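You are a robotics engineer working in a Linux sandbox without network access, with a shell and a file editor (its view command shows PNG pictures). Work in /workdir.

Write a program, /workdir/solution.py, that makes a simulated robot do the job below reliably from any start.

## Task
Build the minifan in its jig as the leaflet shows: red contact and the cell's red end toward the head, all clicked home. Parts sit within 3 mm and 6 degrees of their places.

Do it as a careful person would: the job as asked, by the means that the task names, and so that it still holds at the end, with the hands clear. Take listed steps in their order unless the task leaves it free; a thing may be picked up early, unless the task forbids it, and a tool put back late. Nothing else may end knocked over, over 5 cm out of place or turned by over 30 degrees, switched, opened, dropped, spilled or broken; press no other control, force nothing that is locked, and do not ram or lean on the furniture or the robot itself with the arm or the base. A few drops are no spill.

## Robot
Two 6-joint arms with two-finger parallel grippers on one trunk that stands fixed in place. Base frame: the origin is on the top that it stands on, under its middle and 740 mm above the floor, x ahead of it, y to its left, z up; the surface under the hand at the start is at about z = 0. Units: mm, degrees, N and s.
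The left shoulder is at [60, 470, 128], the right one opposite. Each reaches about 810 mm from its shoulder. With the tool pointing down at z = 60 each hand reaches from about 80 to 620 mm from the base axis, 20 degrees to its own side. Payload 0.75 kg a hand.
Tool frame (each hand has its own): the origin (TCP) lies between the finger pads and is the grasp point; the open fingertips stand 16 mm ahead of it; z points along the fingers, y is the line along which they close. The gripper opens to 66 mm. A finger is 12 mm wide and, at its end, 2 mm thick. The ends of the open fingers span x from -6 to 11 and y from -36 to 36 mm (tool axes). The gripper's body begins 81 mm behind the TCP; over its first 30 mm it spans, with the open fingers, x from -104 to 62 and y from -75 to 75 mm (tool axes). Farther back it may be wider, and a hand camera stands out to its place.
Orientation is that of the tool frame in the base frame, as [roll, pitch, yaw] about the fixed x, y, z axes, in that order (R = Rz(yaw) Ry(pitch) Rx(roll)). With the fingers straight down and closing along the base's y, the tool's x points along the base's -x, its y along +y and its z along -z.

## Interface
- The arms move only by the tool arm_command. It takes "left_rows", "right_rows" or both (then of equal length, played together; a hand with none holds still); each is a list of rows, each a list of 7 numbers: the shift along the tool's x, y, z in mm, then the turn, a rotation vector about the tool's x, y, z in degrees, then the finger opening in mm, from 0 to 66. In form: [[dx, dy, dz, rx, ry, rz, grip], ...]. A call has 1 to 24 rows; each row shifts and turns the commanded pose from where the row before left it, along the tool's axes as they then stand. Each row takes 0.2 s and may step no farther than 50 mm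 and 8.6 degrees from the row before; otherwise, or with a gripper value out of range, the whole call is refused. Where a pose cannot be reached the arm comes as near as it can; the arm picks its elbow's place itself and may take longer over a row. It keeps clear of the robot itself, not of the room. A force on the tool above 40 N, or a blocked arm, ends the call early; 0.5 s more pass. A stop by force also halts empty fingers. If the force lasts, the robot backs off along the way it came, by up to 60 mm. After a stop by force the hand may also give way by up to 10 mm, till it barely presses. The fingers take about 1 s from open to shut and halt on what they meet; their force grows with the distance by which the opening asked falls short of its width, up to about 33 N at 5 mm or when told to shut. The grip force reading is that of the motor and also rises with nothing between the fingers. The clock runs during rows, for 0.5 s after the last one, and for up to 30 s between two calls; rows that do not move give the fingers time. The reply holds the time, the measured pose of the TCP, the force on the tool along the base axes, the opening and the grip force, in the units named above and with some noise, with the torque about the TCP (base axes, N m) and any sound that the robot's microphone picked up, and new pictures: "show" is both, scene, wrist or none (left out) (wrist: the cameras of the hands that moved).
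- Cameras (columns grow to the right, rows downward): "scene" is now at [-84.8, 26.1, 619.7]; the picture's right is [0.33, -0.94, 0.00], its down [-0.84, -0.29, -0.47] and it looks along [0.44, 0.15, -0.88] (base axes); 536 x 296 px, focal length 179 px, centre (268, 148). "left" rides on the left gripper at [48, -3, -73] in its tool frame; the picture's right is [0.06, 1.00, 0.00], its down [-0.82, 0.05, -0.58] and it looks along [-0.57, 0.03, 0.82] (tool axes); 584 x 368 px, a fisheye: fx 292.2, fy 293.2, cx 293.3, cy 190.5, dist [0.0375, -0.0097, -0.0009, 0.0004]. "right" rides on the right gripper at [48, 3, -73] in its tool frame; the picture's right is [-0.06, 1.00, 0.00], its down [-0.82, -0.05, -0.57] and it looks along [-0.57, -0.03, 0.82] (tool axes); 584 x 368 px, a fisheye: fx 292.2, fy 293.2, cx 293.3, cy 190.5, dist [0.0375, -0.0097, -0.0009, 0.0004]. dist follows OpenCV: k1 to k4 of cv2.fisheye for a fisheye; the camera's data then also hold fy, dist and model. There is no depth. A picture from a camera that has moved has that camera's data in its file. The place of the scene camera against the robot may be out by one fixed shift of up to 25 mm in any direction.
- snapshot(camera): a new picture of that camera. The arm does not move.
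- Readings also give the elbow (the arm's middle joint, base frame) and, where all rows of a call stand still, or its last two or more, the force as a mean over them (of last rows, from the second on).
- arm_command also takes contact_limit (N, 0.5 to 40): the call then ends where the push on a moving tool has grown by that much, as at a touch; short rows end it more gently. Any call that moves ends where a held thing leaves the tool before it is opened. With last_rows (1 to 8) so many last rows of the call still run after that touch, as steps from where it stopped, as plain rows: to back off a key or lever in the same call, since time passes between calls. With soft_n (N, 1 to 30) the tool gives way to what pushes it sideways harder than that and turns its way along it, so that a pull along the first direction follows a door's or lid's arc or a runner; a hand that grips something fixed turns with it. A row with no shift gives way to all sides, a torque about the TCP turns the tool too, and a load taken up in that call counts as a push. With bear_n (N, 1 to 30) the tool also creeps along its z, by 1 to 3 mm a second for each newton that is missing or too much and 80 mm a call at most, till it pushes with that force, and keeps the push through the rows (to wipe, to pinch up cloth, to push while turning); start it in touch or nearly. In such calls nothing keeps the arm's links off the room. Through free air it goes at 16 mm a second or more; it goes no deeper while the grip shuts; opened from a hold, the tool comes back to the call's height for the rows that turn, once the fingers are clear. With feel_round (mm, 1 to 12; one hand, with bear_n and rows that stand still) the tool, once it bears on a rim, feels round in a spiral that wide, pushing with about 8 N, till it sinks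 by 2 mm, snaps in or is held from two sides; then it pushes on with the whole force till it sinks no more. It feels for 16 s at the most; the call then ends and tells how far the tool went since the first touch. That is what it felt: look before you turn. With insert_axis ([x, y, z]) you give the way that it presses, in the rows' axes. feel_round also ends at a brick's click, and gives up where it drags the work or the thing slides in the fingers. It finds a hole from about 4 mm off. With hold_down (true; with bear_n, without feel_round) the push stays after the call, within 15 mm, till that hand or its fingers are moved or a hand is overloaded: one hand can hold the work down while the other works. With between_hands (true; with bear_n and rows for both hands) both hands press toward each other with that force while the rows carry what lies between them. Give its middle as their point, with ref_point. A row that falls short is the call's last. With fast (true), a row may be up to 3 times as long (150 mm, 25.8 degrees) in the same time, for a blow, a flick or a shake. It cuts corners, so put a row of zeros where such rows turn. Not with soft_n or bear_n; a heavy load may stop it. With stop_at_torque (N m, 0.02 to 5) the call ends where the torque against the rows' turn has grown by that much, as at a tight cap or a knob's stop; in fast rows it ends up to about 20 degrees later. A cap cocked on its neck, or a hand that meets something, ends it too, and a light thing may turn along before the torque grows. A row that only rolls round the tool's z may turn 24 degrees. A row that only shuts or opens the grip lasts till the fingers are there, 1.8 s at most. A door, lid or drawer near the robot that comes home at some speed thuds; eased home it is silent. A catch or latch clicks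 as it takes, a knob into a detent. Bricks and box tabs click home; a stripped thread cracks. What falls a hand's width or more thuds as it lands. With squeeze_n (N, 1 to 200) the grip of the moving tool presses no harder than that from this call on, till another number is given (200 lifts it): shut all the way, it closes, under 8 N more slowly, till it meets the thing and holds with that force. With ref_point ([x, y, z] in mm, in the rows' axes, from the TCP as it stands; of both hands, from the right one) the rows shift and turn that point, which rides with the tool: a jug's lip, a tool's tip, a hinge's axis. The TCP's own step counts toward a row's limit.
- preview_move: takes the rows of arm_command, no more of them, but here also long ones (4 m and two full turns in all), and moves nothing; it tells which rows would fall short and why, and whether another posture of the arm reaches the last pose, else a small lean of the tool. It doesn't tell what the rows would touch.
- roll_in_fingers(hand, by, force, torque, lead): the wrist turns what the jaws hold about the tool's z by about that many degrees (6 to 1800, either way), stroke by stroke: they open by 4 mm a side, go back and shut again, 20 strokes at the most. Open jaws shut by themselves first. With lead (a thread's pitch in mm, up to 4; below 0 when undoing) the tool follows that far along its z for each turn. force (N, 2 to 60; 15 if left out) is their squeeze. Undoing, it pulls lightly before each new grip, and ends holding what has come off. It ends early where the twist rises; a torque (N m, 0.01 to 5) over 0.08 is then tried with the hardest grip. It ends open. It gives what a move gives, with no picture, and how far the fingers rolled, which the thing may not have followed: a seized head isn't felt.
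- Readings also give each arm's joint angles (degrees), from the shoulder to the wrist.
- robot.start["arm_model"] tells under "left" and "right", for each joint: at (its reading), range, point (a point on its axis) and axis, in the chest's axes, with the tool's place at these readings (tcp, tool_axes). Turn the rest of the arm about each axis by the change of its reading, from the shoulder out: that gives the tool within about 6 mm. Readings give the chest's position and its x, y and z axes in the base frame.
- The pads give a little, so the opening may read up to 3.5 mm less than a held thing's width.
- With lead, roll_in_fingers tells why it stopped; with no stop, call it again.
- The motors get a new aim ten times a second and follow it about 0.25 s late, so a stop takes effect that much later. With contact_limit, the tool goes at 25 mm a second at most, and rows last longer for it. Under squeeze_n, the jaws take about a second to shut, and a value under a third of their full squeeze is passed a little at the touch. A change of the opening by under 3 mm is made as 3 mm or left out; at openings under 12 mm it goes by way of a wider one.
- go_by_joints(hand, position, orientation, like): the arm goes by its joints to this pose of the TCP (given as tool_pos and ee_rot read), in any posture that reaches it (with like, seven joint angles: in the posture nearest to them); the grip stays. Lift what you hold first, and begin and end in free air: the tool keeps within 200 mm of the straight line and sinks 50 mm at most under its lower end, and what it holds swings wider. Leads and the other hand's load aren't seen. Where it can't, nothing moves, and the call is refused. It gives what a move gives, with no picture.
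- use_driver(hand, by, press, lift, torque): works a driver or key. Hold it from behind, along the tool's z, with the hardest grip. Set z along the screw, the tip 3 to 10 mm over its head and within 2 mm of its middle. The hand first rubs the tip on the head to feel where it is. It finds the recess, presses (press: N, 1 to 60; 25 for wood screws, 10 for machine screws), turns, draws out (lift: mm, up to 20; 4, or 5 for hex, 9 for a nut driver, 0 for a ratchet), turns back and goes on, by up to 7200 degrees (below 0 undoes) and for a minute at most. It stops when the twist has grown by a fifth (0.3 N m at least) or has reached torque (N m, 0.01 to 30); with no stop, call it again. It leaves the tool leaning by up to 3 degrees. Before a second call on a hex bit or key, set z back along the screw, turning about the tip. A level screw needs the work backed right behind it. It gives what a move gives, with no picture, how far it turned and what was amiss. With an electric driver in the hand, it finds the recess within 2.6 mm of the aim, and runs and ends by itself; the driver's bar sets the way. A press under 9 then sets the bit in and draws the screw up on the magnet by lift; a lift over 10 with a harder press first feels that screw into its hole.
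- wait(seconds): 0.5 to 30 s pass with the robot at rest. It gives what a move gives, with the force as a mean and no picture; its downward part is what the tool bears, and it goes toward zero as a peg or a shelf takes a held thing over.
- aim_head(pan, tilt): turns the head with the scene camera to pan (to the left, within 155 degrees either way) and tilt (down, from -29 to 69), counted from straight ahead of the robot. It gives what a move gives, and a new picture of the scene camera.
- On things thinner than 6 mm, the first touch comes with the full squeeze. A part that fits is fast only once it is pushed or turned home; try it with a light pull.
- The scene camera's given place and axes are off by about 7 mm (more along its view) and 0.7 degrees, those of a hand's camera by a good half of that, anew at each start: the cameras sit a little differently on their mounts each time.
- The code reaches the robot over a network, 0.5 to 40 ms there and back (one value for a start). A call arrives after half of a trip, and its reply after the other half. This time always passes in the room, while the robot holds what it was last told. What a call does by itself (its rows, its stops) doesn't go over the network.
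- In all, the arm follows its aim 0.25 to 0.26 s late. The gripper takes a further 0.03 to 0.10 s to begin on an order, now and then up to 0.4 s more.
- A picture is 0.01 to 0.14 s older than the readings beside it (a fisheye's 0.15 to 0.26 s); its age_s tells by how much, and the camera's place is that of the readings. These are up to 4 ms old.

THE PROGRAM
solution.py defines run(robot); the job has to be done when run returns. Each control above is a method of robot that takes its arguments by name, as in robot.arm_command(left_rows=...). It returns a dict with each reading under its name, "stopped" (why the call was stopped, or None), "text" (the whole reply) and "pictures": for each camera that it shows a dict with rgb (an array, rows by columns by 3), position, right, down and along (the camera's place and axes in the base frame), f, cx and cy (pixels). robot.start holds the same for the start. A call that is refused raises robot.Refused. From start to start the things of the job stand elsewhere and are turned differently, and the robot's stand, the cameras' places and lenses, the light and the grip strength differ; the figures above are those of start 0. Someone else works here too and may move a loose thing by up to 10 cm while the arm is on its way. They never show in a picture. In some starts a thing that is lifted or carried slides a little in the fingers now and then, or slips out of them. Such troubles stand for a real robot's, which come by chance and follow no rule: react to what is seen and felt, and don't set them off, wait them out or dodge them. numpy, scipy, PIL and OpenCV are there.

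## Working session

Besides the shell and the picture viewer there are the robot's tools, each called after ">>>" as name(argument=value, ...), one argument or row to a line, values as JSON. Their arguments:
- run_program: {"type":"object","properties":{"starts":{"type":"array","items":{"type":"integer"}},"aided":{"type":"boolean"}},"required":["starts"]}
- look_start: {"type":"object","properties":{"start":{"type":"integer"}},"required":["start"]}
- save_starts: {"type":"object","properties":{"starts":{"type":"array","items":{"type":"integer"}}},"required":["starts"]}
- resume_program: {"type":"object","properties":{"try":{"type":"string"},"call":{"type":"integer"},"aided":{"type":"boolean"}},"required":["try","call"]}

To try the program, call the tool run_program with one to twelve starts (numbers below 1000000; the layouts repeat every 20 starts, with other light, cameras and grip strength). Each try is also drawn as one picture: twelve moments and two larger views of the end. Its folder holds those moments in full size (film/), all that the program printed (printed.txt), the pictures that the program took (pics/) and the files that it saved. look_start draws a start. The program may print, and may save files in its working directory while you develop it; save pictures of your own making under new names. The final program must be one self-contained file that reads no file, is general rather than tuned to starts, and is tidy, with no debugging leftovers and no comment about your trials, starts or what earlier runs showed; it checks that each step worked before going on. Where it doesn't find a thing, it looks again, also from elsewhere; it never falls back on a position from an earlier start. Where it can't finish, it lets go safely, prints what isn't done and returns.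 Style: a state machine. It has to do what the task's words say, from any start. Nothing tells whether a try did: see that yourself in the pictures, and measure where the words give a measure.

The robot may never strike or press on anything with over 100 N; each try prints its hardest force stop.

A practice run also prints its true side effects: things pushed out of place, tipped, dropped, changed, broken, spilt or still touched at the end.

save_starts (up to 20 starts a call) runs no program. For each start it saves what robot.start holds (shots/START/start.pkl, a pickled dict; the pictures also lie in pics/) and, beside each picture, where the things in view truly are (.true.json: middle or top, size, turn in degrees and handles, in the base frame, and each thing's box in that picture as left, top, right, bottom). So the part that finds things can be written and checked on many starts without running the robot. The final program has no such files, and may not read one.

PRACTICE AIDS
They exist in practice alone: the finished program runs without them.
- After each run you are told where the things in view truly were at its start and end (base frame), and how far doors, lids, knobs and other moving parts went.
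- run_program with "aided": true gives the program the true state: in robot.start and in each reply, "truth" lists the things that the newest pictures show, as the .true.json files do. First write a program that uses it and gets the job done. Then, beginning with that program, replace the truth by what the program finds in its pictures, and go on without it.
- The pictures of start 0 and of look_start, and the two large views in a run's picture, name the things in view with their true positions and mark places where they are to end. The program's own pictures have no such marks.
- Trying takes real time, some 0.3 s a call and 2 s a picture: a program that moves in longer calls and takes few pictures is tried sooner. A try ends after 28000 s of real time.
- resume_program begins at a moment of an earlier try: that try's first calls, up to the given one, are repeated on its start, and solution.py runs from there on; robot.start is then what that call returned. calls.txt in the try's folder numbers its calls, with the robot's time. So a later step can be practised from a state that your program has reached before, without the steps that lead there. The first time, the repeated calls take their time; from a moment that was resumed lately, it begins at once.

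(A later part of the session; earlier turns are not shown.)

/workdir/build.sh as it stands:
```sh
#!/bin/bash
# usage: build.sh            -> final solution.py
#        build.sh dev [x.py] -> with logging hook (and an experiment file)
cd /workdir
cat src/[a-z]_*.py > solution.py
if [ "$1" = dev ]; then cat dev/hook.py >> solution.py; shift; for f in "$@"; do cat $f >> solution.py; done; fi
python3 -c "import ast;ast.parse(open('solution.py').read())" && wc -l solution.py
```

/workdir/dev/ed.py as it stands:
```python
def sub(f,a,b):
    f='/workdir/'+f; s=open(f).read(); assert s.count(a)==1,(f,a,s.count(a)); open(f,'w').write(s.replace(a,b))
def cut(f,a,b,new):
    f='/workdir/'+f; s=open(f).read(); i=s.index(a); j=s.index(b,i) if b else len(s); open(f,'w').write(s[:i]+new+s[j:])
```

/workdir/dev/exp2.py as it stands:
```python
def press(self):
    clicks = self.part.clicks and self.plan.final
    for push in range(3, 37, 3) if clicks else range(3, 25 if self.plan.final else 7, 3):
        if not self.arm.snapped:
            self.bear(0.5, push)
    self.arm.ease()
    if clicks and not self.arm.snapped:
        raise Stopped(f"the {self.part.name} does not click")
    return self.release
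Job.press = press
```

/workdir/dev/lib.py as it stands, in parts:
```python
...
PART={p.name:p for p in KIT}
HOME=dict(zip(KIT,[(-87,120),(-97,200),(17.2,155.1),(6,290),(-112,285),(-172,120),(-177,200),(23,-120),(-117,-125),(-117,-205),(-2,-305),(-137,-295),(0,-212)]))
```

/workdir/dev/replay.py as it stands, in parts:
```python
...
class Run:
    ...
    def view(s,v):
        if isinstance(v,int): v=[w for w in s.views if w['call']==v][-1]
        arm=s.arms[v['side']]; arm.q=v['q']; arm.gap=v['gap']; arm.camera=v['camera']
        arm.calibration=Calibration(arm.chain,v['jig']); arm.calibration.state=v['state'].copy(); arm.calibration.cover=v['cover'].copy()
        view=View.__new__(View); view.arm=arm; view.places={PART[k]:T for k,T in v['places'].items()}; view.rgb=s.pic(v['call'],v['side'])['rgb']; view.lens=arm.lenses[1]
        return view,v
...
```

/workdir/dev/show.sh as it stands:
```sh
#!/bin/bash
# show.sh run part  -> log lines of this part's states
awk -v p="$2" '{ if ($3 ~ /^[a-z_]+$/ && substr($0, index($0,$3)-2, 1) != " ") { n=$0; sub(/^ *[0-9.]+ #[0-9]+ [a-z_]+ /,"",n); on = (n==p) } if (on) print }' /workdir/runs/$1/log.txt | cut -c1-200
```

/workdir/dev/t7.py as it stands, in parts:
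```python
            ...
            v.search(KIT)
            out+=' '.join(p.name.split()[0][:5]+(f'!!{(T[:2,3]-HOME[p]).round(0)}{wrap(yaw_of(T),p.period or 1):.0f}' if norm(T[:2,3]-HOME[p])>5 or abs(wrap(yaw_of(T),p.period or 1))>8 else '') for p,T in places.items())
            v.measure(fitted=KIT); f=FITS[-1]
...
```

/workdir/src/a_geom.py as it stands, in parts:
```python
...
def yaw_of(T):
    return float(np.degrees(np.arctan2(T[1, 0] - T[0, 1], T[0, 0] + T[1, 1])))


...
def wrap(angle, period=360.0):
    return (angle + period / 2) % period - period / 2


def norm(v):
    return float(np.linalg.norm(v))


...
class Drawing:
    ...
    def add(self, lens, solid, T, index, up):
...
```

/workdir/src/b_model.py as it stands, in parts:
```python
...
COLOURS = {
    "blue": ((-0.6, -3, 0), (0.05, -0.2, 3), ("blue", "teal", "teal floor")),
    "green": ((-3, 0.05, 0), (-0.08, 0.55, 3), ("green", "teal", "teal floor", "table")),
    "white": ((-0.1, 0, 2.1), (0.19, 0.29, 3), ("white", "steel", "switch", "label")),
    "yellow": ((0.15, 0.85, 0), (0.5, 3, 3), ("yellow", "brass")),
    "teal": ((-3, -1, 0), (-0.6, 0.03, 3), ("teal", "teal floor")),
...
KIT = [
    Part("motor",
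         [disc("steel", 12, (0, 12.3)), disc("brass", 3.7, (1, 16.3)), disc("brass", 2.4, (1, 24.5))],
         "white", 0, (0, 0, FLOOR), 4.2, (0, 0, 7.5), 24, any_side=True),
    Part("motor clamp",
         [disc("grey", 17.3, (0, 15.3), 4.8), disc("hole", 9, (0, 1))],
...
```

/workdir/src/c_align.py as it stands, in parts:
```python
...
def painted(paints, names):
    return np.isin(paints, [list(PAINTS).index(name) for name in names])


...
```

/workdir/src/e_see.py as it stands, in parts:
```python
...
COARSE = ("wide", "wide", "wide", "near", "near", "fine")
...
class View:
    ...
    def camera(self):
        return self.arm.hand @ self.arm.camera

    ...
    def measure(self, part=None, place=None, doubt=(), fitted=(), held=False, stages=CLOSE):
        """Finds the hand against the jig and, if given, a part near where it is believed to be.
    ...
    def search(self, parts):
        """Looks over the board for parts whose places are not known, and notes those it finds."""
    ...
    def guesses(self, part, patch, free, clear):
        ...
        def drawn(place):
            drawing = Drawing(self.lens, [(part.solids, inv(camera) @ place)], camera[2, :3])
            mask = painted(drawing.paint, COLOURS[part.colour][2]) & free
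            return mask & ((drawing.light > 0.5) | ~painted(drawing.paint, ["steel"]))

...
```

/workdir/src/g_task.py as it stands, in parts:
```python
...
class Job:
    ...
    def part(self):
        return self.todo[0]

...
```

>>> run_program(
  starts=[9,4,1,13],
  aided=true,
)

```text
start 9: the program ran to its end; ended at 315 s after 261 calls; force stops 0; side effects: none; picture: runs/013_start9/film.png
truly, at the start (base frame, mm): small motor middle [360.0, 195.0, 34.0], turned -90.0 degrees; circuit board middle [275.0, 195.0, 29.0], turned -90.0 degrees; red contact plate middle [330.0, -50.0, 30.0], turned -90.0 degrees; black contact plate middle [330.0, -130.0, 30.0], turned -90.0 degrees; battery cell middle [445.0, -230.0, 30.0], turned -90.0 degrees; strap eye middle [310.0, -220.0, 28.0], turned -90.0 degrees; motor clamp middle [350.0, 275.0, 29.0], turned -90.0 degrees; fan rotor middle [463.0, 228.0, 29.0], turned -90.0 degrees; fan grille middle [453.0, 365.0, 40.0], turned -90.0 degrees; grille centre cap middle [335.0, 360.0, 27.0], turned -90.0 degrees; push button middle [270.0, 275.0, 27.0], turned -90.0 degrees; switch cover middle [470.0, -45.0, 31.0], turned -90.0 degrees; battery lid middle [447.0, -137.0, 31.0], turned -90.0 degrees; minifan shell middle [384.0, 75.0, 29.0], turned -90.0 degrees; minifan jig board middle [375.0, 75.0, 14.0], turned -90.0 degrees; minifan leaflet middle [640.0, 75.0, 133.0], turned -90.0 degrees
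truly, at the end (base frame, mm): circuit board middle [275.0, 195.0, 29.0], turned -90.0 degrees; red contact plate middle [330.0, -50.0, 30.0], turned -90.0 degrees; black contact plate middle [330.0, -130.0, 30.0], turned -90.0 degrees; battery cell middle [445.0, -230.0, 30.0], turned -90.0 degrees; strap eye middle [310.0, -220.0, 28.0], turned -90.0 degrees; fan rotor middle [447.0, 73.0, 48.0], turned -90.0 degrees; fan grille middle [447.0, 75.0, 50.0], turned -90.0 degrees; grille centre cap middle [447.0, 75.0, 65.0], turned -90.0 degrees; push button middle [270.0, 275.0, 27.0], turned -90.0 degrees; switch cover middle [470.0, -45.0, 31.0], turned -90.0 degrees; battery lid middle [447.0, -137.0, 31.0], turned -90.0 degrees; minifan shell middle [384.0, 75.0, 29.0], turned -90.0 degrees; minifan jig board middle [375.0, 75.0, 14.0], turned -90.0 degrees; folded yellow t-shirt middle [315.0, -472.0, 31.0], turned -89.0 degrees; folded yellow t-shirt middle [325.0, -468.0, 10.0], turned -91.0 degrees
The circuit board is not to be seen.
Not fitted: circuit board, button, switch cover, red contact, black contact, cell, strap eye, battery lid.

start 4: the program ran to its end; ended at 300 s after 236 calls; force stops 0; side effects: none; picture: runs/013_start4/film.png
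truly, at the start (base frame, mm): small motor middle [360.0, 145.0, 34.0], turned -90.0 degrees; circuit board middle [275.0, 145.0, 29.0], turned -90.0 degrees; red contact plate middle [330.0, -100.0, 30.0], turned -90.0 degrees; black contact plate middle [330.0, -180.0, 30.0], turned -90.0 degrees; battery cell middle [445.0, -280.0, 30.0], turned -90.0 degrees; strap eye middle [310.0, -270.0, 28.0], turned -90.0 degrees; motor clamp middle [350.0, 225.0, 29.0], turned -90.0 degrees; fan rotor middle [463.0, 178.0, 29.0], turned -90.0 degrees; fan grille middle [453.0, 315.0, 40.0], turned -90.0 degrees; grille centre cap middle [335.0, 310.0, 27.0], turned -90.0 degrees; push button middle [270.0, 225.0, 27.0], turned -90.0 degrees; switch cover middle [470.0, -95.0, 31.0], turned -90.0 degrees; battery lid middle [447.0, -187.0, 31.0], turned -90.0 degrees; minifan shell middle [384.0, 25.0, 29.0], turned -90.0 degrees; minifan jig board middle [375.0, 25.0, 14.0], turned -90.0 degrees; minifan leaflet middle [640.0, 25.0, 133.0], turned -90.0 degrees
truly, at the end (base frame, mm): circuit board middle [275.0, 145.0, 29.0], turned -90.0 degrees; red contact plate middle [330.0, -100.0, 30.0], turned -90.0 degrees; black contact plate middle [330.0, -180.0, 30.0], turned -90.0 degrees; battery cell middle [445.0, -280.0, 30.0], turned -90.0 degrees; strap eye middle [310.0, -270.0, 28.0], turned -90.0 degrees; fan rotor middle [447.0, 23.0, 48.0], turned -90.0 degrees; fan grille middle [447.0, 25.0, 50.0], turned -90.0 degrees; grille centre cap middle [447.0, 25.0, 65.0], turned -89.0 degrees; push button middle [270.0, 225.0, 27.0], turned -90.0 degrees; switch cover middle [470.0, -95.0, 31.0], turned -90.0 degrees; battery lid middle [447.0, -187.0, 31.0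], turned -90.0 degrees; minifan shell middle [384.0, 25.0, 29.0], turned -90.0 degrees; minifan jig board middle [375.0, 25.0, 14.0], turned -90.0 degrees; folded yellow t-shirt middle [315.0, -522.0, 31.0], turned -89.0 degrees; folded yellow t-shirt middle [325.0, -518.0, 10.0], turned -91.0 degrees
Setback: the centre cap is not between the fingers.
The circuit board is not to be seen.
Not fitted: circuit board, button, switch cover, red contact, black contact, cell, strap eye, battery lid.

start 1: the program ran to its end; ended at 286 s after 254 calls; force stops 0; side effects: none; picture: runs/013_start1/film.png
truly, at the start (base frame, mm): small motor middle [360.0, 195.0, 34.0], turned -90.0 degrees; circuit board middle [275.0, 195.0, 29.0], turned -90.0 degrees; red contact plate middle [330.0, -50.0, 30.0], turned -90.0 degrees; black contact plate middle [330.0, -130.0, 30.0], turned -90.0 degrees; battery cell middle [445.0, -230.0, 30.0], turned -90.0 degrees; strap eye middle [310.0, -220.0, 28.0], turned -90.0 degrees; motor clamp middle [350.0, 275.0, 29.0], turned -90.0 degrees; fan rotor middle [463.0, 228.0, 29.0], turned -90.0 degrees; fan grille middle [453.0, 365.0, 40.0], turned -90.0 degrees; grille centre cap middle [335.0, 360.0, 27.0], turned -90.0 degrees; push button middle [270.0, 275.0, 27.0], turned -90.0 degrees; switch cover middle [470.0, -45.0, 31.0], turned -90.0 degrees; battery lid middle [447.0, -137.0, 31.0], turned -90.0 degrees; minifan shell middle [384.0, 75.0, 29.0], turned -90.0 degrees; minifan jig board middle [375.0, 75.0, 14.0], turned -90.0 degrees; minifan leaflet middle [640.0, 57.0, 133.0], turned -90.0 degrees
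truly, at the end (base frame, mm): circuit board middle [275.0, 195.0, 29.0], turned -90.0 degrees; red contact plate middle [330.0, -50.0, 30.0], turned -90.0 degrees; black contact plate middle [330.0, -130.0, 30.0], turned -90.0 degrees; battery cell middle [445.0, -230.0, 30.0], turned -90.0 degrees; strap eye middle [310.0, -220.0, 28.0], turned -90.0 degrees; fan rotor middle [448.0, 73.0, 48.0], turned -90.0 degrees; fan grille middle [447.0, 76.0, 50.0], turned -90.0 degrees; grille centre cap middle [447.0, 76.0, 65.0], turned -90.0 degrees; push button middle [270.0, 275.0, 27.0], turned -90.0 degrees; switch cover middle [470.0, -45.0, 31.0], turned -90.0 degrees; battery lid middle [447.0, -137.0, 31.0], turned -90.0 degrees; minifan shell middle [384.0, 76.0, 29.0], turned -90.0 degrees; minifan jig board middle [375.0, 75.0, 14.0], turned -90.0 degrees; folded yellow t-shirt middle [315.0, -472.0, 31.0], turned -89.0 degrees; folded yellow t-shirt middle [325.0, -468.0, 10.0], turned -91.0 degrees
The circuit board is not to be seen.
Not fitted: circuit board, button, switch cover, red contact, black contact, cell, strap eye, battery lid.

start 13: the program ran to its end; ended at 295 s after 259 calls; force stops 0; side effects: none; picture: runs/013_start13/film.png
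truly, at the start (base frame, mm): small motor middle [360.0, 195.0, 34.0], turned -90.0 degrees; circuit board middle [275.0, 195.0, 29.0], turned -90.0 degrees; red contact plate middle [330.0, -50.0, 30.0], turned -90.0 degrees; black contact plate middle [330.0, -130.0, 30.0], turned -90.0 degrees; battery cell middle [445.0, -230.0, 30.0], turned -90.0 degrees; strap eye middle [310.0, -220.0, 28.0], turned -90.0 degrees; motor clamp middle [350.0, 275.0, 29.0], turned -90.0 degrees; fan rotor middle [463.0, 228.0, 29.0], turned -90.0 degrees; fan grille middle [453.0, 365.0, 40.0], turned -90.0 degrees; grille centre cap middle [335.0, 360.0, 27.0], turned -90.0 degrees; push button middle [270.0, 275.0, 27.0], turned -90.0 degrees; switch cover middle [470.0, -45.0, 31.0], turned -90.0 degrees; battery lid middle [447.0, -137.0, 31.0], turned -90.0 degrees; minifan shell middle [384.0, 75.0, 29.0], turned -90.0 degrees; minifan jig board middle [375.0, 75.0, 14.0], turned -90.0 degrees; minifan leaflet middle [640.0, 75.0, 133.0], turned -90.0 degrees
truly, at the end (base frame, mm): circuit board middle [275.0, 195.0, 29.0], turned -90.0 degrees; red contact plate middle [330.0, -50.0, 30.0], turned -90.0 degrees; black contact plate middle [330.0, -130.0, 30.0], turned -90.0 degrees; battery cell middle [445.0, -230.0, 30.0], turned -90.0 degrees; strap eye middle [310.0, -220.0, 28.0], turned -90.0 degrees; fan rotor middle [447.0, 74.0, 48.0], turned -90.0 degrees; fan grille middle [447.0, 76.0, 50.0], turned -90.0 degrees; grille centre cap middle [447.0, 76.0, 65.0], turned -90.0 degrees; push button middle [270.0, 275.0, 27.0], turned -90.0 degrees; switch cover middle [470.0, -45.0, 31.0], turned -90.0 degrees; battery lid middle [447.0, -137.0, 31.0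], turned -90.0 degrees; minifan shell middle [384.0, 75.0, 29.0], turned -90.0 degrees; minifan jig board middle [375.0, 75.0, 14.0], turned -90.0 degrees; folded yellow t-shirt middle [315.0, -472.0, 31.0], turned -89.0 degrees; folded yellow t-shirt middle [325.0, -468.0, 10.0], turned -91.0 degrees
The circuit board is not to be seen.
Not fitted: circuit board, button, switch cover, red contact, black contact, cell, strap eye, battery lid.
```

```bash
cd /workdir/dev && python3 - <<'E'
from ed import *
sub('src/e_see.py','mask = painted(drawing.paint, COLOURS[part.colour][2]) & free','mask = painted(drawing.paint, COLOURS[part.colour][2]) & free & (drawing.body == 0)')
E
cat > t11.py <<'E'
from replay import *
import collections
for run in sys.argv[1:]:
    R=Run(run); calls=set()
    for v in R.views[4:]:
        if v['stages']!=COARSE or v['call'] in calls: continue
        calls.add(v['call']); view,v=R.view(v); fitted=[PART[n] for n in v['fitted']]
        view.measure(fitted=fitted,stages=COARSE); view.places={p:T for p,T in view.places.items() if p in fitted}
        todo=[p for p in KIT if p not in fitted]
        if v['part']: todo=[p for p in todo if p.colour==PART[v['part']].colour]
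        t=time.time(); view.search(todo)
        print(run,v['call'],v['side'],v['part'] or view.camera[:3,3].round(0),' '.join(p.name.replace('motor ','').replace(' ','_')[:7]+(f'!!{(T[:2,3]-HOME[p]).round(0)}{wrap(yaw_of(T),p.period or 1):.0f}' if norm(T[:2,3]-HOME[p])>5 or abs(wrap(yaw_of(T),p.period or 1))>8 else '') for p,T in view.places.items() if p in todo),'%.1f'%(time.time()-t))
E
export OMP_NUM_THREADS=1 OPENBLAS_NUM_THREADS=1; (python3 t11.py 013_start9 013_start4 > /tmp/a.txt &  python3 t11.py 013_start1 013_start13 > /tmp/b.txt; wait); cat /tmp/a.txt /tmp/b.txt | cut -c5-; ./show.sh 013_start4 "centre cap" | head -22 | cut -c7-
```

```text
start9 9 left [-183.  200.  265.] circuit grille rotor centre_ button clamp 1.9
start9 11 left [-101.  199.  269.] motor rotor clamp 0.9
start9 14 left motor motor 0.5
start9 56 left motor clamp  0.1
start9 105 left rotor rotor 0.2
start9 153 left grille grille 0.4
start9 197 left centre cap centre_ 0.1
start9 232 left [-181.  199.  268.] circuit button 0.8
start9 234 left [-97. 201. 265.]  0.1
start9 237 right [-177. -190.  256.] switch_ battery strap_e red_con black_c 1.2
start9 239 right [ -95. -190.  263.] battery 0.4
start9 242 left [-205.   54.  261.] circuit button red_con 1.4
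start9 244 left [-103.  320.  267.]  0.1
start9 246 left [-247.  317.  268.] circuit button 1.0
start9 248 left [-97.  53. 261.] switch_ red_con 0.7
start9 250 left [-278.  170.  266.] circuit button 1.1
start9 253 right [-210.  -55.  259.] circuit switch_ strap_e button red_con black_c 2.3
start9 255 right [ -98. -316.  260.] cell switch_ red_con 1.1
start9 257 right [-247. -317.  263.] cell strap_e red_con 1.0
start9 259 right [-127. -110.  262.] switch_ battery strap_e red_con black_c 1.4
start9 261 right [-279. -157.  258.] red_con black_c 0.4
start4 9 left [-185.  199.  265.] circuit grille motor rotor centre_ button clamp 2.2
start4 11 left motor motor 0.2
start4 56 left motor clamp clamp 0.3
start4 92 left rotor rotor 0.2
start4 124 left grille grille 0.5
start4 168 left centre cap centre_ 0.1
start4 174 left [-180.  198.  264.] circuit centre_!![ 16. -97.]-0 button 1.0
start4 176 left centre cap centre_!![ 17. -98.]0 0.1
start4 207 left [-183.  198.  268.] circuit button 0.9
start4 209 left [-103.  197.  263.]  0.1
start4 212 right [-175. -193.  259.] switch_ battery strap_e red_con black_c 1.6
start4 214 right [ -98. -194.  259.] switch_!![ 4. -5.]-90 battery 0.5
start4 217 left [-211.   52.  261.] circuit button red_con 1.2
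start4 219 left [-104.  317.  266.]  0.0
start4 221 left [-253.  318.  267.] circuit button 0.8
start4 223 left [-104.   52.  259.] switch_ red_con 0.6
start4 225 left [-282.  168.  267.] circuit button 1.0
start4 228 right [-209.  -53.  257.] circuit switch_ strap_e button red_con black_c 1.7
start4 230 right [ -96. -316.  257.] cell switch_ 0.8
start4 232 right [-247. -318.  260.] cell strap_e red_con 0.7
start4 234 right [-113.  -76.  261.] cell switch_ strap_e red_con black_c 1.9
start4 236 right [-278. -164.  259.] red_con 0.3
start1 9 left [-182.  200.  265.] circuit grille motor rotor centre_ button clamp 1.9
start1 12 left motor motor 0.6
start1 48 left motor clamp  0.2
start1 94 left rotor rotor 0.2
start1 140 left grille grille 0.7
start1 180 left centre cap centre_ 0.1
start1 225 left [-181.  200.  266.] circuit button 0.8
start1 227 left [-98. 196. 261.]  0.1
start1 230 right [-183. -196.  265.] switch_ battery strap_e red_con black_c 1.4
start1 232 right [-101. -198.  266.] battery 0.3
start1 235 left [-210.   54.  262.] circuit button red_con 1.3
start1 237 left [-105.  319.  264.]  0.1
start1 239 left [-250.  319.  264.] circuit button 1.0
start1 241 left [-99.  56. 256.] switch_ red_con 0.6
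start1 243 left [-281.  166.  262.] button 0.7
start1 246 right [-216.  -63.  264.] circuit switch_ strap_e button red_con 2.6
start1 248 right [ -97. -316.  262.] cell switch_ red_con 1.1
start1 250 right [-252. -319.  270.] cell strap_e!![0. 0.]-178 red_con 0.9
start1 252 right [-129. -117.  266.] switch_ strap_e red_con black_c 1.4
start1 254 right [-278. -165.  265.] red_con black_c 0.4
start13 10 left [-174.  196.  258.] circuit grille motor rotor centre_ button clamp 2.1
start13 13 left motor motor 0.8
start13 52 left motor clamp  0.2
start13 106 left rotor rotor 0.2
start13 138 left grille grille 0.8
start13 182 left centre cap centre_ 0.1
start13 230 left [-177.  201.  261.] circuit button 0.9
start13 232 left [-96. 199. 256.]  0.1
start13 235 right [-179. -191.  265.] switch_ battery strap_e red_con black_c 1.5
start13 237 right [-101. -194.  265.] battery 0.4
start13 240 left [-199.   53.  252.] circuit button red_con 1.3
start13 242 left [-99. 319. 257.]  0.0
start13 244 left [-241.  319.  263.] circuit button 0.8
start13 246 left [-95.  51. 256.] switch_ 0.4
start13 248 left [-277.  169.  259.] circuit button 0.9
start13 251 right [-216.  -57.  265.] circuit switch_ strap_e button red_con black_c 1.7
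start13 253 right [ -92. -311.  268.] cell switch_ 0.7
start13 255 right [-248. -315.  270.] cell strap_e red_con 0.7
start13 257 right [-129. -103.  265.] switch_ strap_e red_con black_c 0.9
start13 259 right [-282. -166.  268.] red_con 0.2
 #166 find_part centre cap
 #166 choose_grasp centre cap
 #166 approach centre cap
 #167    move left [-110.8  285.1   69.5] miss [-1.    0.15 -2.97  0.62  1.2  -0.12] q [ 19. -11. 129.  20.  51. 111.]
 #168    see jig 0.81/368 dhand [ 0.15 -0.2  -0.17 -0.1   0.09  0.09] centre cap 1.00/85 d [-0.14  0.03  0.01  0.    0.   -0.17] at [-110.94  285.13    0.     -0.      0.     -0.17] TRUE [-112  
 #168    search {'centre cap': ([-111.0, 285.1], 0)}
 #168 pick centre cap
 #169    move left [-110.98  285.13   19.21] miss [ 1.34  0.36  0.96 -0.02 -0.2   0.2 ] q [ 20.  -4. 134.  24.  42. 106.]
 #169    settle True 0 [ 1.42  0.37  0.97 -0.02 -0.2   0.2 ] -> [ 1.42  0.37  0.97 -0.02 -0.2   0.2 ]
 #170    see jig 0.63/212 dhand [ 0.47 -0.17  0.52 -0.05  0.04  0.2 ] centre cap 0.00/0 d [-0. -0. -0. -0. -0. -0.] at [-110.98  285.13    0.01    0.      0.     -0.  ] TRUE [-97 187] z0 yaw1 ti
 #170 STOPPED the centre cap is not between the fingers
 #170 recover centre cap
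 #171 find_part centre cap
 #172    move left [-112.54  283.74   60.  ] miss [ 1.3   0.36 -1.26  0.4   0.27  0.12] q [ 20. -10. 130.  21.  50. 111.]
 #173    move left [-133.25  200.    174.  ] miss [-1.29 -1.51  1.32 -0.25  0.05 -0.53] q [45. -1. 95. -2. 86. 44.]
 #174    see jig 0.87/911 dhand [ 0.54  0.57 -0.26 -0.07  0.01 -0.09]
 #174    search {'centre cap': ([-96.0, 187.7], 0), 'button': ([-175.4, 201.0], 0)}
 #174 choose_grasp centre cap
 #174 approach centre cap
 #175    move left [-95.96 187.71  69.5 ] miss [ 0.2  -0.32  1.27 -0.31 -0.22  0.47] q [ 35.   0. 117.  16.  49. 129.]
 #176    see jig 0.90/340 dhand [-0.31  0.45 -0.14  0.04  0.45 -0.2 ] centre cap 1.00/82 d [ 0.58 -0.29  0.01  0.    0.    0.26] at [-95.38 187.42   0.01   0.     0.     0.26] TRUE [-97 187] z0 
 #176    search {'centre cap': ([-95.4, 187.4], 0)}
```

```bash
cd /workdir
./build.sh dev dev/exp2.py
```

```text
1502 solution.py
```

>>> run_program(
  starts=[9,4,1,13,6,3],
  aided=true,
)

```text
start 9: the program ran to its end; ended at 747 s after 665 calls; force stops 0; side effects: pfan black contact is still touched; pfan black contact does not stay where it was left; picture: runs/014_start9/film.png
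truly, at the start (base frame, mm): small motor middle [360.0, 195.0, 34.0], turned -90.0 degrees; circuit board middle [275.0, 195.0, 29.0], turned -90.0 degrees; red contact plate middle [330.0, -50.0, 30.0], turned -90.0 degrees; black contact plate middle [330.0, -130.0, 30.0], turned -90.0 degrees; battery cell middle [445.0, -230.0, 30.0], turned -90.0 degrees; strap eye middle [310.0, -220.0, 28.0], turned -90.0 degrees; motor clamp middle [350.0, 275.0, 29.0], turned -90.0 degrees; fan rotor middle [463.0, 228.0, 29.0], turned -90.0 degrees; fan grille middle [453.0, 365.0, 40.0], turned -90.0 degrees; grille centre cap middle [335.0, 360.0, 27.0], turned -90.0 degrees; push button middle [270.0, 275.0, 27.0], turned -90.0 degrees; switch cover middle [470.0, -45.0, 31.0], turned -90.0 degrees; battery lid middle [447.0, -137.0, 31.0], turned -90.0 degrees; minifan shell middle [384.0, 75.0, 29.0], turned -90.0 degrees; minifan jig board middle [375.0, 75.0, 14.0], turned -90.0 degrees; minifan leaflet middle [640.0, 75.0, 133.0], turned -90.0 degrees
truly, at the end (base frame, mm): circuit board middle [379.0, 75.0, 34.0], turned -90.0 degrees; red contact plate middle [358.0, 75.0, 32.0], turned -90.0 degrees; black contact plate middle [289.0, 76.0, 38.0], turned -90.0 degrees; battery cell middle [445.0, -230.0, 30.0], turned -90.0 degrees; strap eye middle [310.0, -220.0, 28.0], turned -90.0 degrees; motor clamp middle [448.0, 75.0, 31.0], turned -90.0 degrees; fan rotor middle [448.0, 72.0, 48.0], turned -90.0 degrees; fan grille middle [448.0, 75.0, 50.0], turned -89.0 degrees; grille centre cap middle [448.0, 75.0, 65.0], turned -90.0 degrees; push button middle [379.0, 75.0, 43.0], turned -91.0 degrees; switch cover middle [380.0, 75.0, 35.0], turned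 -90.0 degrees; battery lid middle [447.0, -137.0, 31.0], turned -90.0 degrees; minifan jig board middle [375.0, 75.0, 14.0], turned -90.0 degrees; minifan shell middle [385.0, 75.0, 29.0], turned -90.0 degrees; minifan leaflet middle [640.0, 75.0, 133.0], turned -90.0 degrees
Setback: the grille is not between the fingers.
Setback: the fingers missed the red contact.
Setback: the fingers missed the red contact.
Setback: the black contact does not go in.
Setback: the black contact does not go in.
Setback: the black contact does not go in.
Setback: the black contact does not go in.
Setback: the black contact does not go in.
Setback: the black contact does not go in.
Setback: the black contact does not go in.
Setback: the black contact does not go in.
Setback: the black contact does not go in.
Not fitted: black contact, cell, strap eye, battery lid.

start 4: the program ran to its end; ended at 588 s after 579 calls; force stops 0; side effects: pfan black contact is still touched; picture: runs/014_start4/film.png
truly, at the start (base frame, mm): small motor middle [360.0, 145.0, 34.0], turned -90.0 degrees; circuit board middle [275.0, 145.0, 29.0], turned -90.0 degrees; red contact plate middle [330.0, -100.0, 30.0], turned -90.0 degrees; black contact plate middle [330.0, -180.0, 30.0], turned -90.0 degrees; battery cell middle [445.0, -280.0, 30.0], turned -90.0 degrees; strap eye middle [310.0, -270.0, 28.0], turned -90.0 degrees; motor clamp middle [350.0, 225.0, 29.0], turned -90.0 degrees; fan rotor middle [463.0, 178.0, 29.0], turned -90.0 degrees; fan grille middle [453.0, 315.0, 40.0], turned -90.0 degrees; grille centre cap middle [335.0, 310.0, 27.0], turned -90.0 degrees; push button middle [270.0, 225.0, 27.0], turned -90.0 degrees; switch cover middle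 [470.0, -95.0, 31.0], turned -90.0 degrees; battery lid middle [447.0, -187.0, 31.0], turned -90.0 degrees; minifan shell middle [384.0, 25.0, 29.0], turned -90.0 degrees; minifan jig board middle [375.0, 25.0, 14.0], turned -90.0 degrees; minifan leaflet middle [640.0, 25.0, 133.0], turned -90.0 degrees
truly, at the end (base frame, mm): circuit board middle [379.0, 26.0, 34.0], turned -90.0 degrees; red contact plate middle [358.0, 26.0, 32.0], turned -90.0 degrees; black contact plate middle [289.0, 27.0, 38.0], turned -90.0 degrees; battery cell middle [445.0, -280.0, 30.0], turned -90.0 degrees; motor clamp middle [448.0, 26.0, 31.0], turned -90.0 degrees; fan rotor middle [448.0, 23.0, 48.0], turned -90.0 degrees; fan grille middle [448.0, 26.0, 50.0], turned -90.0 degrees; grille centre cap middle [448.0, 26.0, 65.0], turned -90.0 degrees; push button middle [379.0, 26.0, 43.0], turned -90.0 degrees; switch cover middle [380.0, 26.0, 35.0], turned -90.0 degrees; battery lid middle [447.0, -187.0, 31.0], turned -90.0 degrees; minifan jig board middle [375.0, 25.0, 14.0], turned -90.0 degrees; minifan shell middle [385.0, 26.0, 29.0], turned -90.0 degrees; minifan leaflet middle [640.0, 25.0, 133.0], turned -90.0 degrees
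Setback: the black contact does not go in.
Setback: the black contact does not go in.
Setback: the black contact does not go in.
Setback: the black contact does not go in.
Setback: the black contact does not go in.
Setback: the black contact does not go in.
Setback: the black contact does not go in.
Setback: the black contact does not go in.
Setback: the black contact does not go in.
Not fitted: black contact, cell, strap eye, battery lid.

start 1: the program ran to its end; ended at 704 s after 669 calls; force stops 0; side effects: none; picture: runs/014_start1/film.png
truly, at the start (base frame, mm): small motor middle [360.0, 195.0, 34.0], turned -90.0 degrees; circuit board middle [275.0, 195.0, 29.0], turned -90.0 degrees; red contact plate middle [330.0, -50.0, 30.0], turned -90.0 degrees; black contact plate middle [330.0, -130.0, 30.0], turned -90.0 degrees; battery cell middle [445.0, -230.0, 30.0], turned -90.0 degrees; strap eye middle [310.0, -220.0, 28.0], turned -90.0 degrees; motor clamp middle [350.0, 275.0, 29.0], turned -90.0 degrees; fan rotor middle [463.0, 228.0, 29.0], turned -90.0 degrees; fan grille middle [453.0, 365.0, 40.0], turned -90.0 degrees; grille centre cap middle [335.0, 360.0, 27.0], turned -90.0 degrees; push button middle [270.0, 275.0, 27.0], turned -90.0 degrees; switch cover middle [470.0, -45.0, 31.0], turned -90.0 degrees; battery lid middle [447.0, -137.0, 31.0], turned -90.0 degrees; minifan shell middle [384.0, 75.0, 29.0], turned -90.0 degrees; minifan jig board middle [375.0, 75.0, 14.0], turned -90.0 degrees; minifan leaflet middle [640.0, 57.0, 133.0], turned -90.0 degrees
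truly, at the end (base frame, mm): circuit board middle [379.0, 75.0, 34.0], turned -90.0 degrees; red contact plate middle [358.0, 75.0, 32.0], turned -91.0 degrees; black contact plate middle [288.0, 75.0, 32.0], turned -90.0 degrees; strap eye middle [267.0, 75.0, 30.0], turned -90.0 degrees; motor clamp middle [447.0, 75.0, 31.0], turned -90.0 degrees; fan rotor middle [447.0, 73.0, 48.0], turned -90.0 degrees; fan grille middle [447.0, 75.0, 50.0], turned -90.0 degrees; grille centre cap middle [447.0, 75.0, 65.0], turned -91.0 degrees; push button middle [379.0, 75.0, 43.0], turned -91.0 degrees; switch cover middle [379.0, 75.0, 35.0], turned -90.0 degrees; battery lid middle [316.0, 75.0, 35.0], turned -90.0 degrees; folded yellow t-shirt middle [315.0, -472.0, 31.0], turned -89.0 degrees; folded yellow t-shirt middle [325.0, -468.0, 10.0], turned -91.0 degrees; minifan shell middle [384.0, 75.0, 29.0], turned -90.0 degrees; minifan jig board middle [375.0, 75.0, 14.0], turned -90.0 degrees; yellow t-shirt middle [610.0, -466.0, 28.0], its own corners (two of the hem, then the upper outer ends) [[547.0, -448.0, 2.0], [576.0, -535.0, 2.0], [606.0, -562.0, 1.0], [566.0, -383.0, 1.0]], the middle of its top edge [710.0, -487.0, 2.0], 20% lying open
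Setback: the circuit board does not go in.
Setback: the black contact does not go in.
Setback: the black contact does not go in.
Setback: the black contact does not go in.
Setback: the black contact does not go in.
The minifan is built.

start 13: the program ran to its end; ended at 698 s after 687 calls; force stops 0; side effects: pfan black contact is still touched; picture: runs/014_start13/film.png
truly, at the start (base frame, mm): small motor middle [360.0, 195.0, 34.0], turned -90.0 degrees; circuit board middle [275.0, 195.0, 29.0], turned -90.0 degrees; red contact plate middle [330.0, -50.0, 30.0], turned -90.0 degrees; black contact plate middle [330.0, -130.0, 30.0], turned -90.0 degrees; battery cell middle [445.0, -230.0, 30.0], turned -90.0 degrees; strap eye middle [310.0, -220.0, 28.0], turned -90.0 degrees; motor clamp middle [350.0, 275.0, 29.0], turned -90.0 degrees; fan rotor middle [463.0, 228.0, 29.0], turned -90.0 degrees; fan grille middle [453.0, 365.0, 40.0], turned -90.0 degrees; grille centre cap middle [335.0, 360.0, 27.0], turned -90.0 degrees; push button middle [270.0, 275.0, 27.0], turned -90.0 degrees; switch cover middle [470.0, -45.0, 31.0], turned -90.0 degrees; battery lid middle [447.0, -137.0, 31.0], turned -90.0 degrees; minifan shell middle [384.0, 75.0, 29.0], turned -90.0 degrees; minifan jig board middle [375.0, 75.0, 14.0], turned -90.0 degrees; minifan leaflet middle [640.0, 75.0, 133.0], turned -90.0 degrees
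truly, at the end (base frame, mm): circuit board middle [379.0, 76.0, 34.0], turned -91.0 degrees; red contact plate middle [358.0, 76.0, 32.0], turned -91.0 degrees; black contact plate middle [289.0, 76.0, 38.0], turned -90.0 degrees; battery cell middle [445.0, -230.0, 30.0], turned -90.0 degrees; strap eye middle [310.0, -220.0, 28.0], turned -90.0 degrees; motor clamp middle [448.0, 75.0, 31.0], turned -91.0 degrees; fan rotor middle [448.0, 73.0, 48.0], turned -90.0 degrees; fan grille middle [448.0, 75.0, 50.0], turned -90.0 degrees; grille centre cap middle [448.0, 75.0, 65.0], turned -90.0 degrees; push button middle [379.0, 76.0, 43.0], turned -90.0 degrees; switch cover middle [380.0, 75.0, 35.0], turned -90.0 degrees; battery lid middle [447.0, -137.0, 31.0], turned -90.0 degrees; minifan jig board middle [375.0, 75.0, 14.0], turned -90.0 degrees; minifan shell middle [385.0, 75.0, 29.0], turned -90.0 degrees; minifan leaflet middle [640.0, 75.0, 133.0], turned -90.0 degrees
Setback: the red contact does not go in.
Setback: the black contact does not go in.
Setback: the black contact does not go in.
Setback: the black contact does not go in.
Setback: the black contact does not go in.
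Setback: the black contact does not go in.
Setback: the black contact does not go in.
Setback: the black contact does not go in.
Setback: the black contact does not go in.
Setback: the black contact does not go in.
Not fitted: black contact, cell, strap eye, battery lid.

start 6: the program ran to its end; ended at 574 s after 557 calls; force stops 0; side effects: pfan black contact is still touched; picture: runs/014_start6/film.png
truly, at the start (base frame, mm): small motor middle [360.0, 145.0, 34.0], turned -90.0 degrees; circuit board middle [275.0, 145.0, 29.0], turned -90.0 degrees; red contact plate middle [330.0, -100.0, 30.0], turned -90.0 degrees; black contact plate middle [330.0, -180.0, 30.0], turned -90.0 degrees; battery cell middle [445.0, -280.0, 30.0], turned -90.0 degrees; strap eye middle [310.0, -270.0, 28.0], turned -90.0 degrees; motor clamp middle [350.0, 225.0, 29.0], turned -90.0 degrees; fan rotor middle [463.0, 178.0, 29.0], turned -90.0 degrees; fan grille middle [453.0, 315.0, 40.0], turned -90.0 degrees; grille centre cap middle [335.0, 310.0, 27.0], turned -90.0 degrees; push button middle [270.0, 225.0, 27.0], turned -90.0 degrees; switch cover middle [470.0, -95.0, 31.0], turned -90.0 degrees; battery lid middle [447.0, -187.0, 31.0], turned -90.0 degrees; minifan shell middle [384.0, 25.0, 29.0], turned -90.0 degrees; minifan jig board middle [375.0, 25.0, 14.0], turned -90.0 degrees; minifan leaflet middle [640.0, 25.0, 133.0], turned -90.0 degrees
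truly, at the end (base frame, mm): circuit board middle [380.0, 26.0, 34.0], turned -92.0 degrees; red contact plate middle [358.0, 26.0, 32.0], turned -90.0 degrees; black contact plate middle [289.0, 27.0, 38.0], turned -90.0 degrees; battery cell middle [445.0, -280.0, 30.0], turned -90.0 degrees; motor clamp middle [448.0, 25.0, 31.0], turned -90.0 degrees; fan rotor middle [447.0, 23.0, 48.0], turned -91.0 degrees; fan grille middle [448.0, 26.0, 50.0], turned -90.0 degrees; grille centre cap middle [448.0, 26.0, 65.0], turned -90.0 degrees; push button middle [380.0, 26.0, 43.0], turned -91.0 degrees; switch cover middle [380.0, 26.0, 35.0], turned -90.0 degrees; battery lid middle [447.0, -187.0, 31.0], turned -90.0 degrees; minifan jig board middle [375.0, 25.0, 14.0], turned -90.0 degrees; minifan shell middle [385.0, 26.0, 29.0], turned -90.0 degrees; minifan leaflet middle [640.0, 25.0, 133.0], turned -90.0 degrees
Setback: the black contact does not go in.
Setback: the black contact does not go in.
Setback: the black contact does not go in.
Setback: the black contact does not go in.
Setback: the black contact does not go in.
Setback: the black contact does not go in.
Setback: the black contact does not go in.
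Setback: the black contact does not go in.
Setback: the black contact does not go in.
Not fitted: black contact, cell, strap eye, battery lid.

start 3: the program ran to its end; ended at 684 s after 613 calls; force stops 0; side effects: none; picture: runs/014_start3/film.png
truly, at the start (base frame, mm): small motor middle [360.0, 195.0, 34.0], turned -90.0 degrees; circuit board middle [275.0, 195.0, 29.0], turned -90.0 degrees; red contact plate middle [330.0, -50.0, 30.0], turned -90.0 degrees; black contact plate middle [330.0, -130.0, 30.0], turned -90.0 degrees; battery cell middle [445.0, -230.0, 30.0], turned -90.0 degrees; strap eye middle [310.0, -220.0, 28.0], turned -90.0 degrees; motor clamp middle [350.0, 275.0, 29.0], turned -90.0 degrees; fan rotor middle [463.0, 228.0, 29.0], turned -90.0 degrees; fan grille middle [453.0, 365.0, 40.0], turned -90.0 degrees; grille centre cap middle [335.0, 360.0, 27.0], turned -90.0 degrees; push button middle [270.0, 275.0, 27.0], turned -90.0 degrees; switch cover middle [470.0, -45.0, 31.0], turned -90.0 degrees; battery lid middle [447.0, -137.0, 31.0], turned -90.0 degrees; minifan shell middle [384.0, 75.0, 29.0], turned -90.0 degrees; minifan jig board middle [375.0, 75.0, 14.0], turned -90.0 degrees; minifan leaflet middle [640.0, 75.0, 133.0], turned -90.0 degrees
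truly, at the end (base frame, mm): circuit board middle [378.0, 76.0, 34.0], turned -90.0 degrees; red contact plate middle [357.0, 75.0, 32.0], turned -90.0 degrees; black contact plate middle [287.0, 75.0, 32.0], turned -90.0 degrees; strap eye middle [267.0, 75.0, 30.0], turned -90.0 degrees; motor clamp middle [447.0, 76.0, 31.0], turned -90.0 degrees; fan rotor middle [447.0, 73.0, 48.0], turned -89.0 degrees; fan grille middle [447.0, 76.0, 50.0], turned -90.0 degrees; grille centre cap middle [447.0, 76.0, 65.0], turned -89.0 degrees; push button middle [378.0, 76.0, 43.0], turned -90.0 degrees; switch cover middle [379.0, 76.0, 35.0], turned -90.0 degrees; battery lid middle [316.0, 75.0, 35.0], turned -90.0 degrees; folded yellow t-shirt middle [315.0, -472.0, 31.0], turned -89.0 degrees; folded yellow t-shirt middle [325.0, -468.0, 10.0], turned -91.0 degrees; minifan shell middle [384.0, 76.0, 29.0], turned -90.0 degrees; minifan jig board middle [375.0, 75.0, 14.0], turned -90.0 degrees; yellow t-shirt middle [610.0, -466.0, 28.0], its own corners (two of the hem, then the upper outer ends) [[547.0, -448.0, 2.0], [576.0, -535.0, 2.0], [606.0, -562.0, 1.0], [566.0, -383.0, 1.0]], the middle of its top edge [710.0, -487.0, 2.0], 20% lying open
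Setback: the rotor is not between the fingers.
Setback: the battery lid does not go in.
The minifan is built.
```

```bash
cd /workdir; wc -l src/*.py dev/*.py; ls runs | tail -20
```

```text
   214 src/a_geom.py
   197 src/b_model.py
   151 src/c_align.py
   239 src/d_arm.py
   216 src/e_see.py
   134 src/f_plan.py
   252 src/g_task.py
    35 dev/base0.py
    44 dev/bundle.py
     6 dev/data.py
     4 dev/ed.py
    27 dev/exp1.py
    10 dev/exp2.py
    47 dev/exp_ramp.py
    60 dev/exp_ramp2.py
    89 dev/hook.py
    30 dev/kin.py
    36 dev/lib.py
    13 dev/plot.py
    62 dev/pmodel.py
    19 dev/replay.py
    12 dev/sheet.py
    13 dev/t1.py
    12 dev/t10.py
    12 dev/t11.py
     8 dev/t2.py
    14 dev/t3.py
    30 dev/t4.py
    22 dev/t5.py
    20 dev/t6.py
    16 dev/t7.py
    21 dev/t8.py
    15 dev/t9.py
    20 dev/tri.py
     7 dev/vs.py
  2107 total
004_start8
005_start9
006_start9
007_start9
008_start9
009_start9
010_start9
011_start9
012_start2
012_start9
013_start1
013_start13
013_start4
013_start9
014_start1
014_start13
014_start3
014_start4
014_start6
014_start9
```

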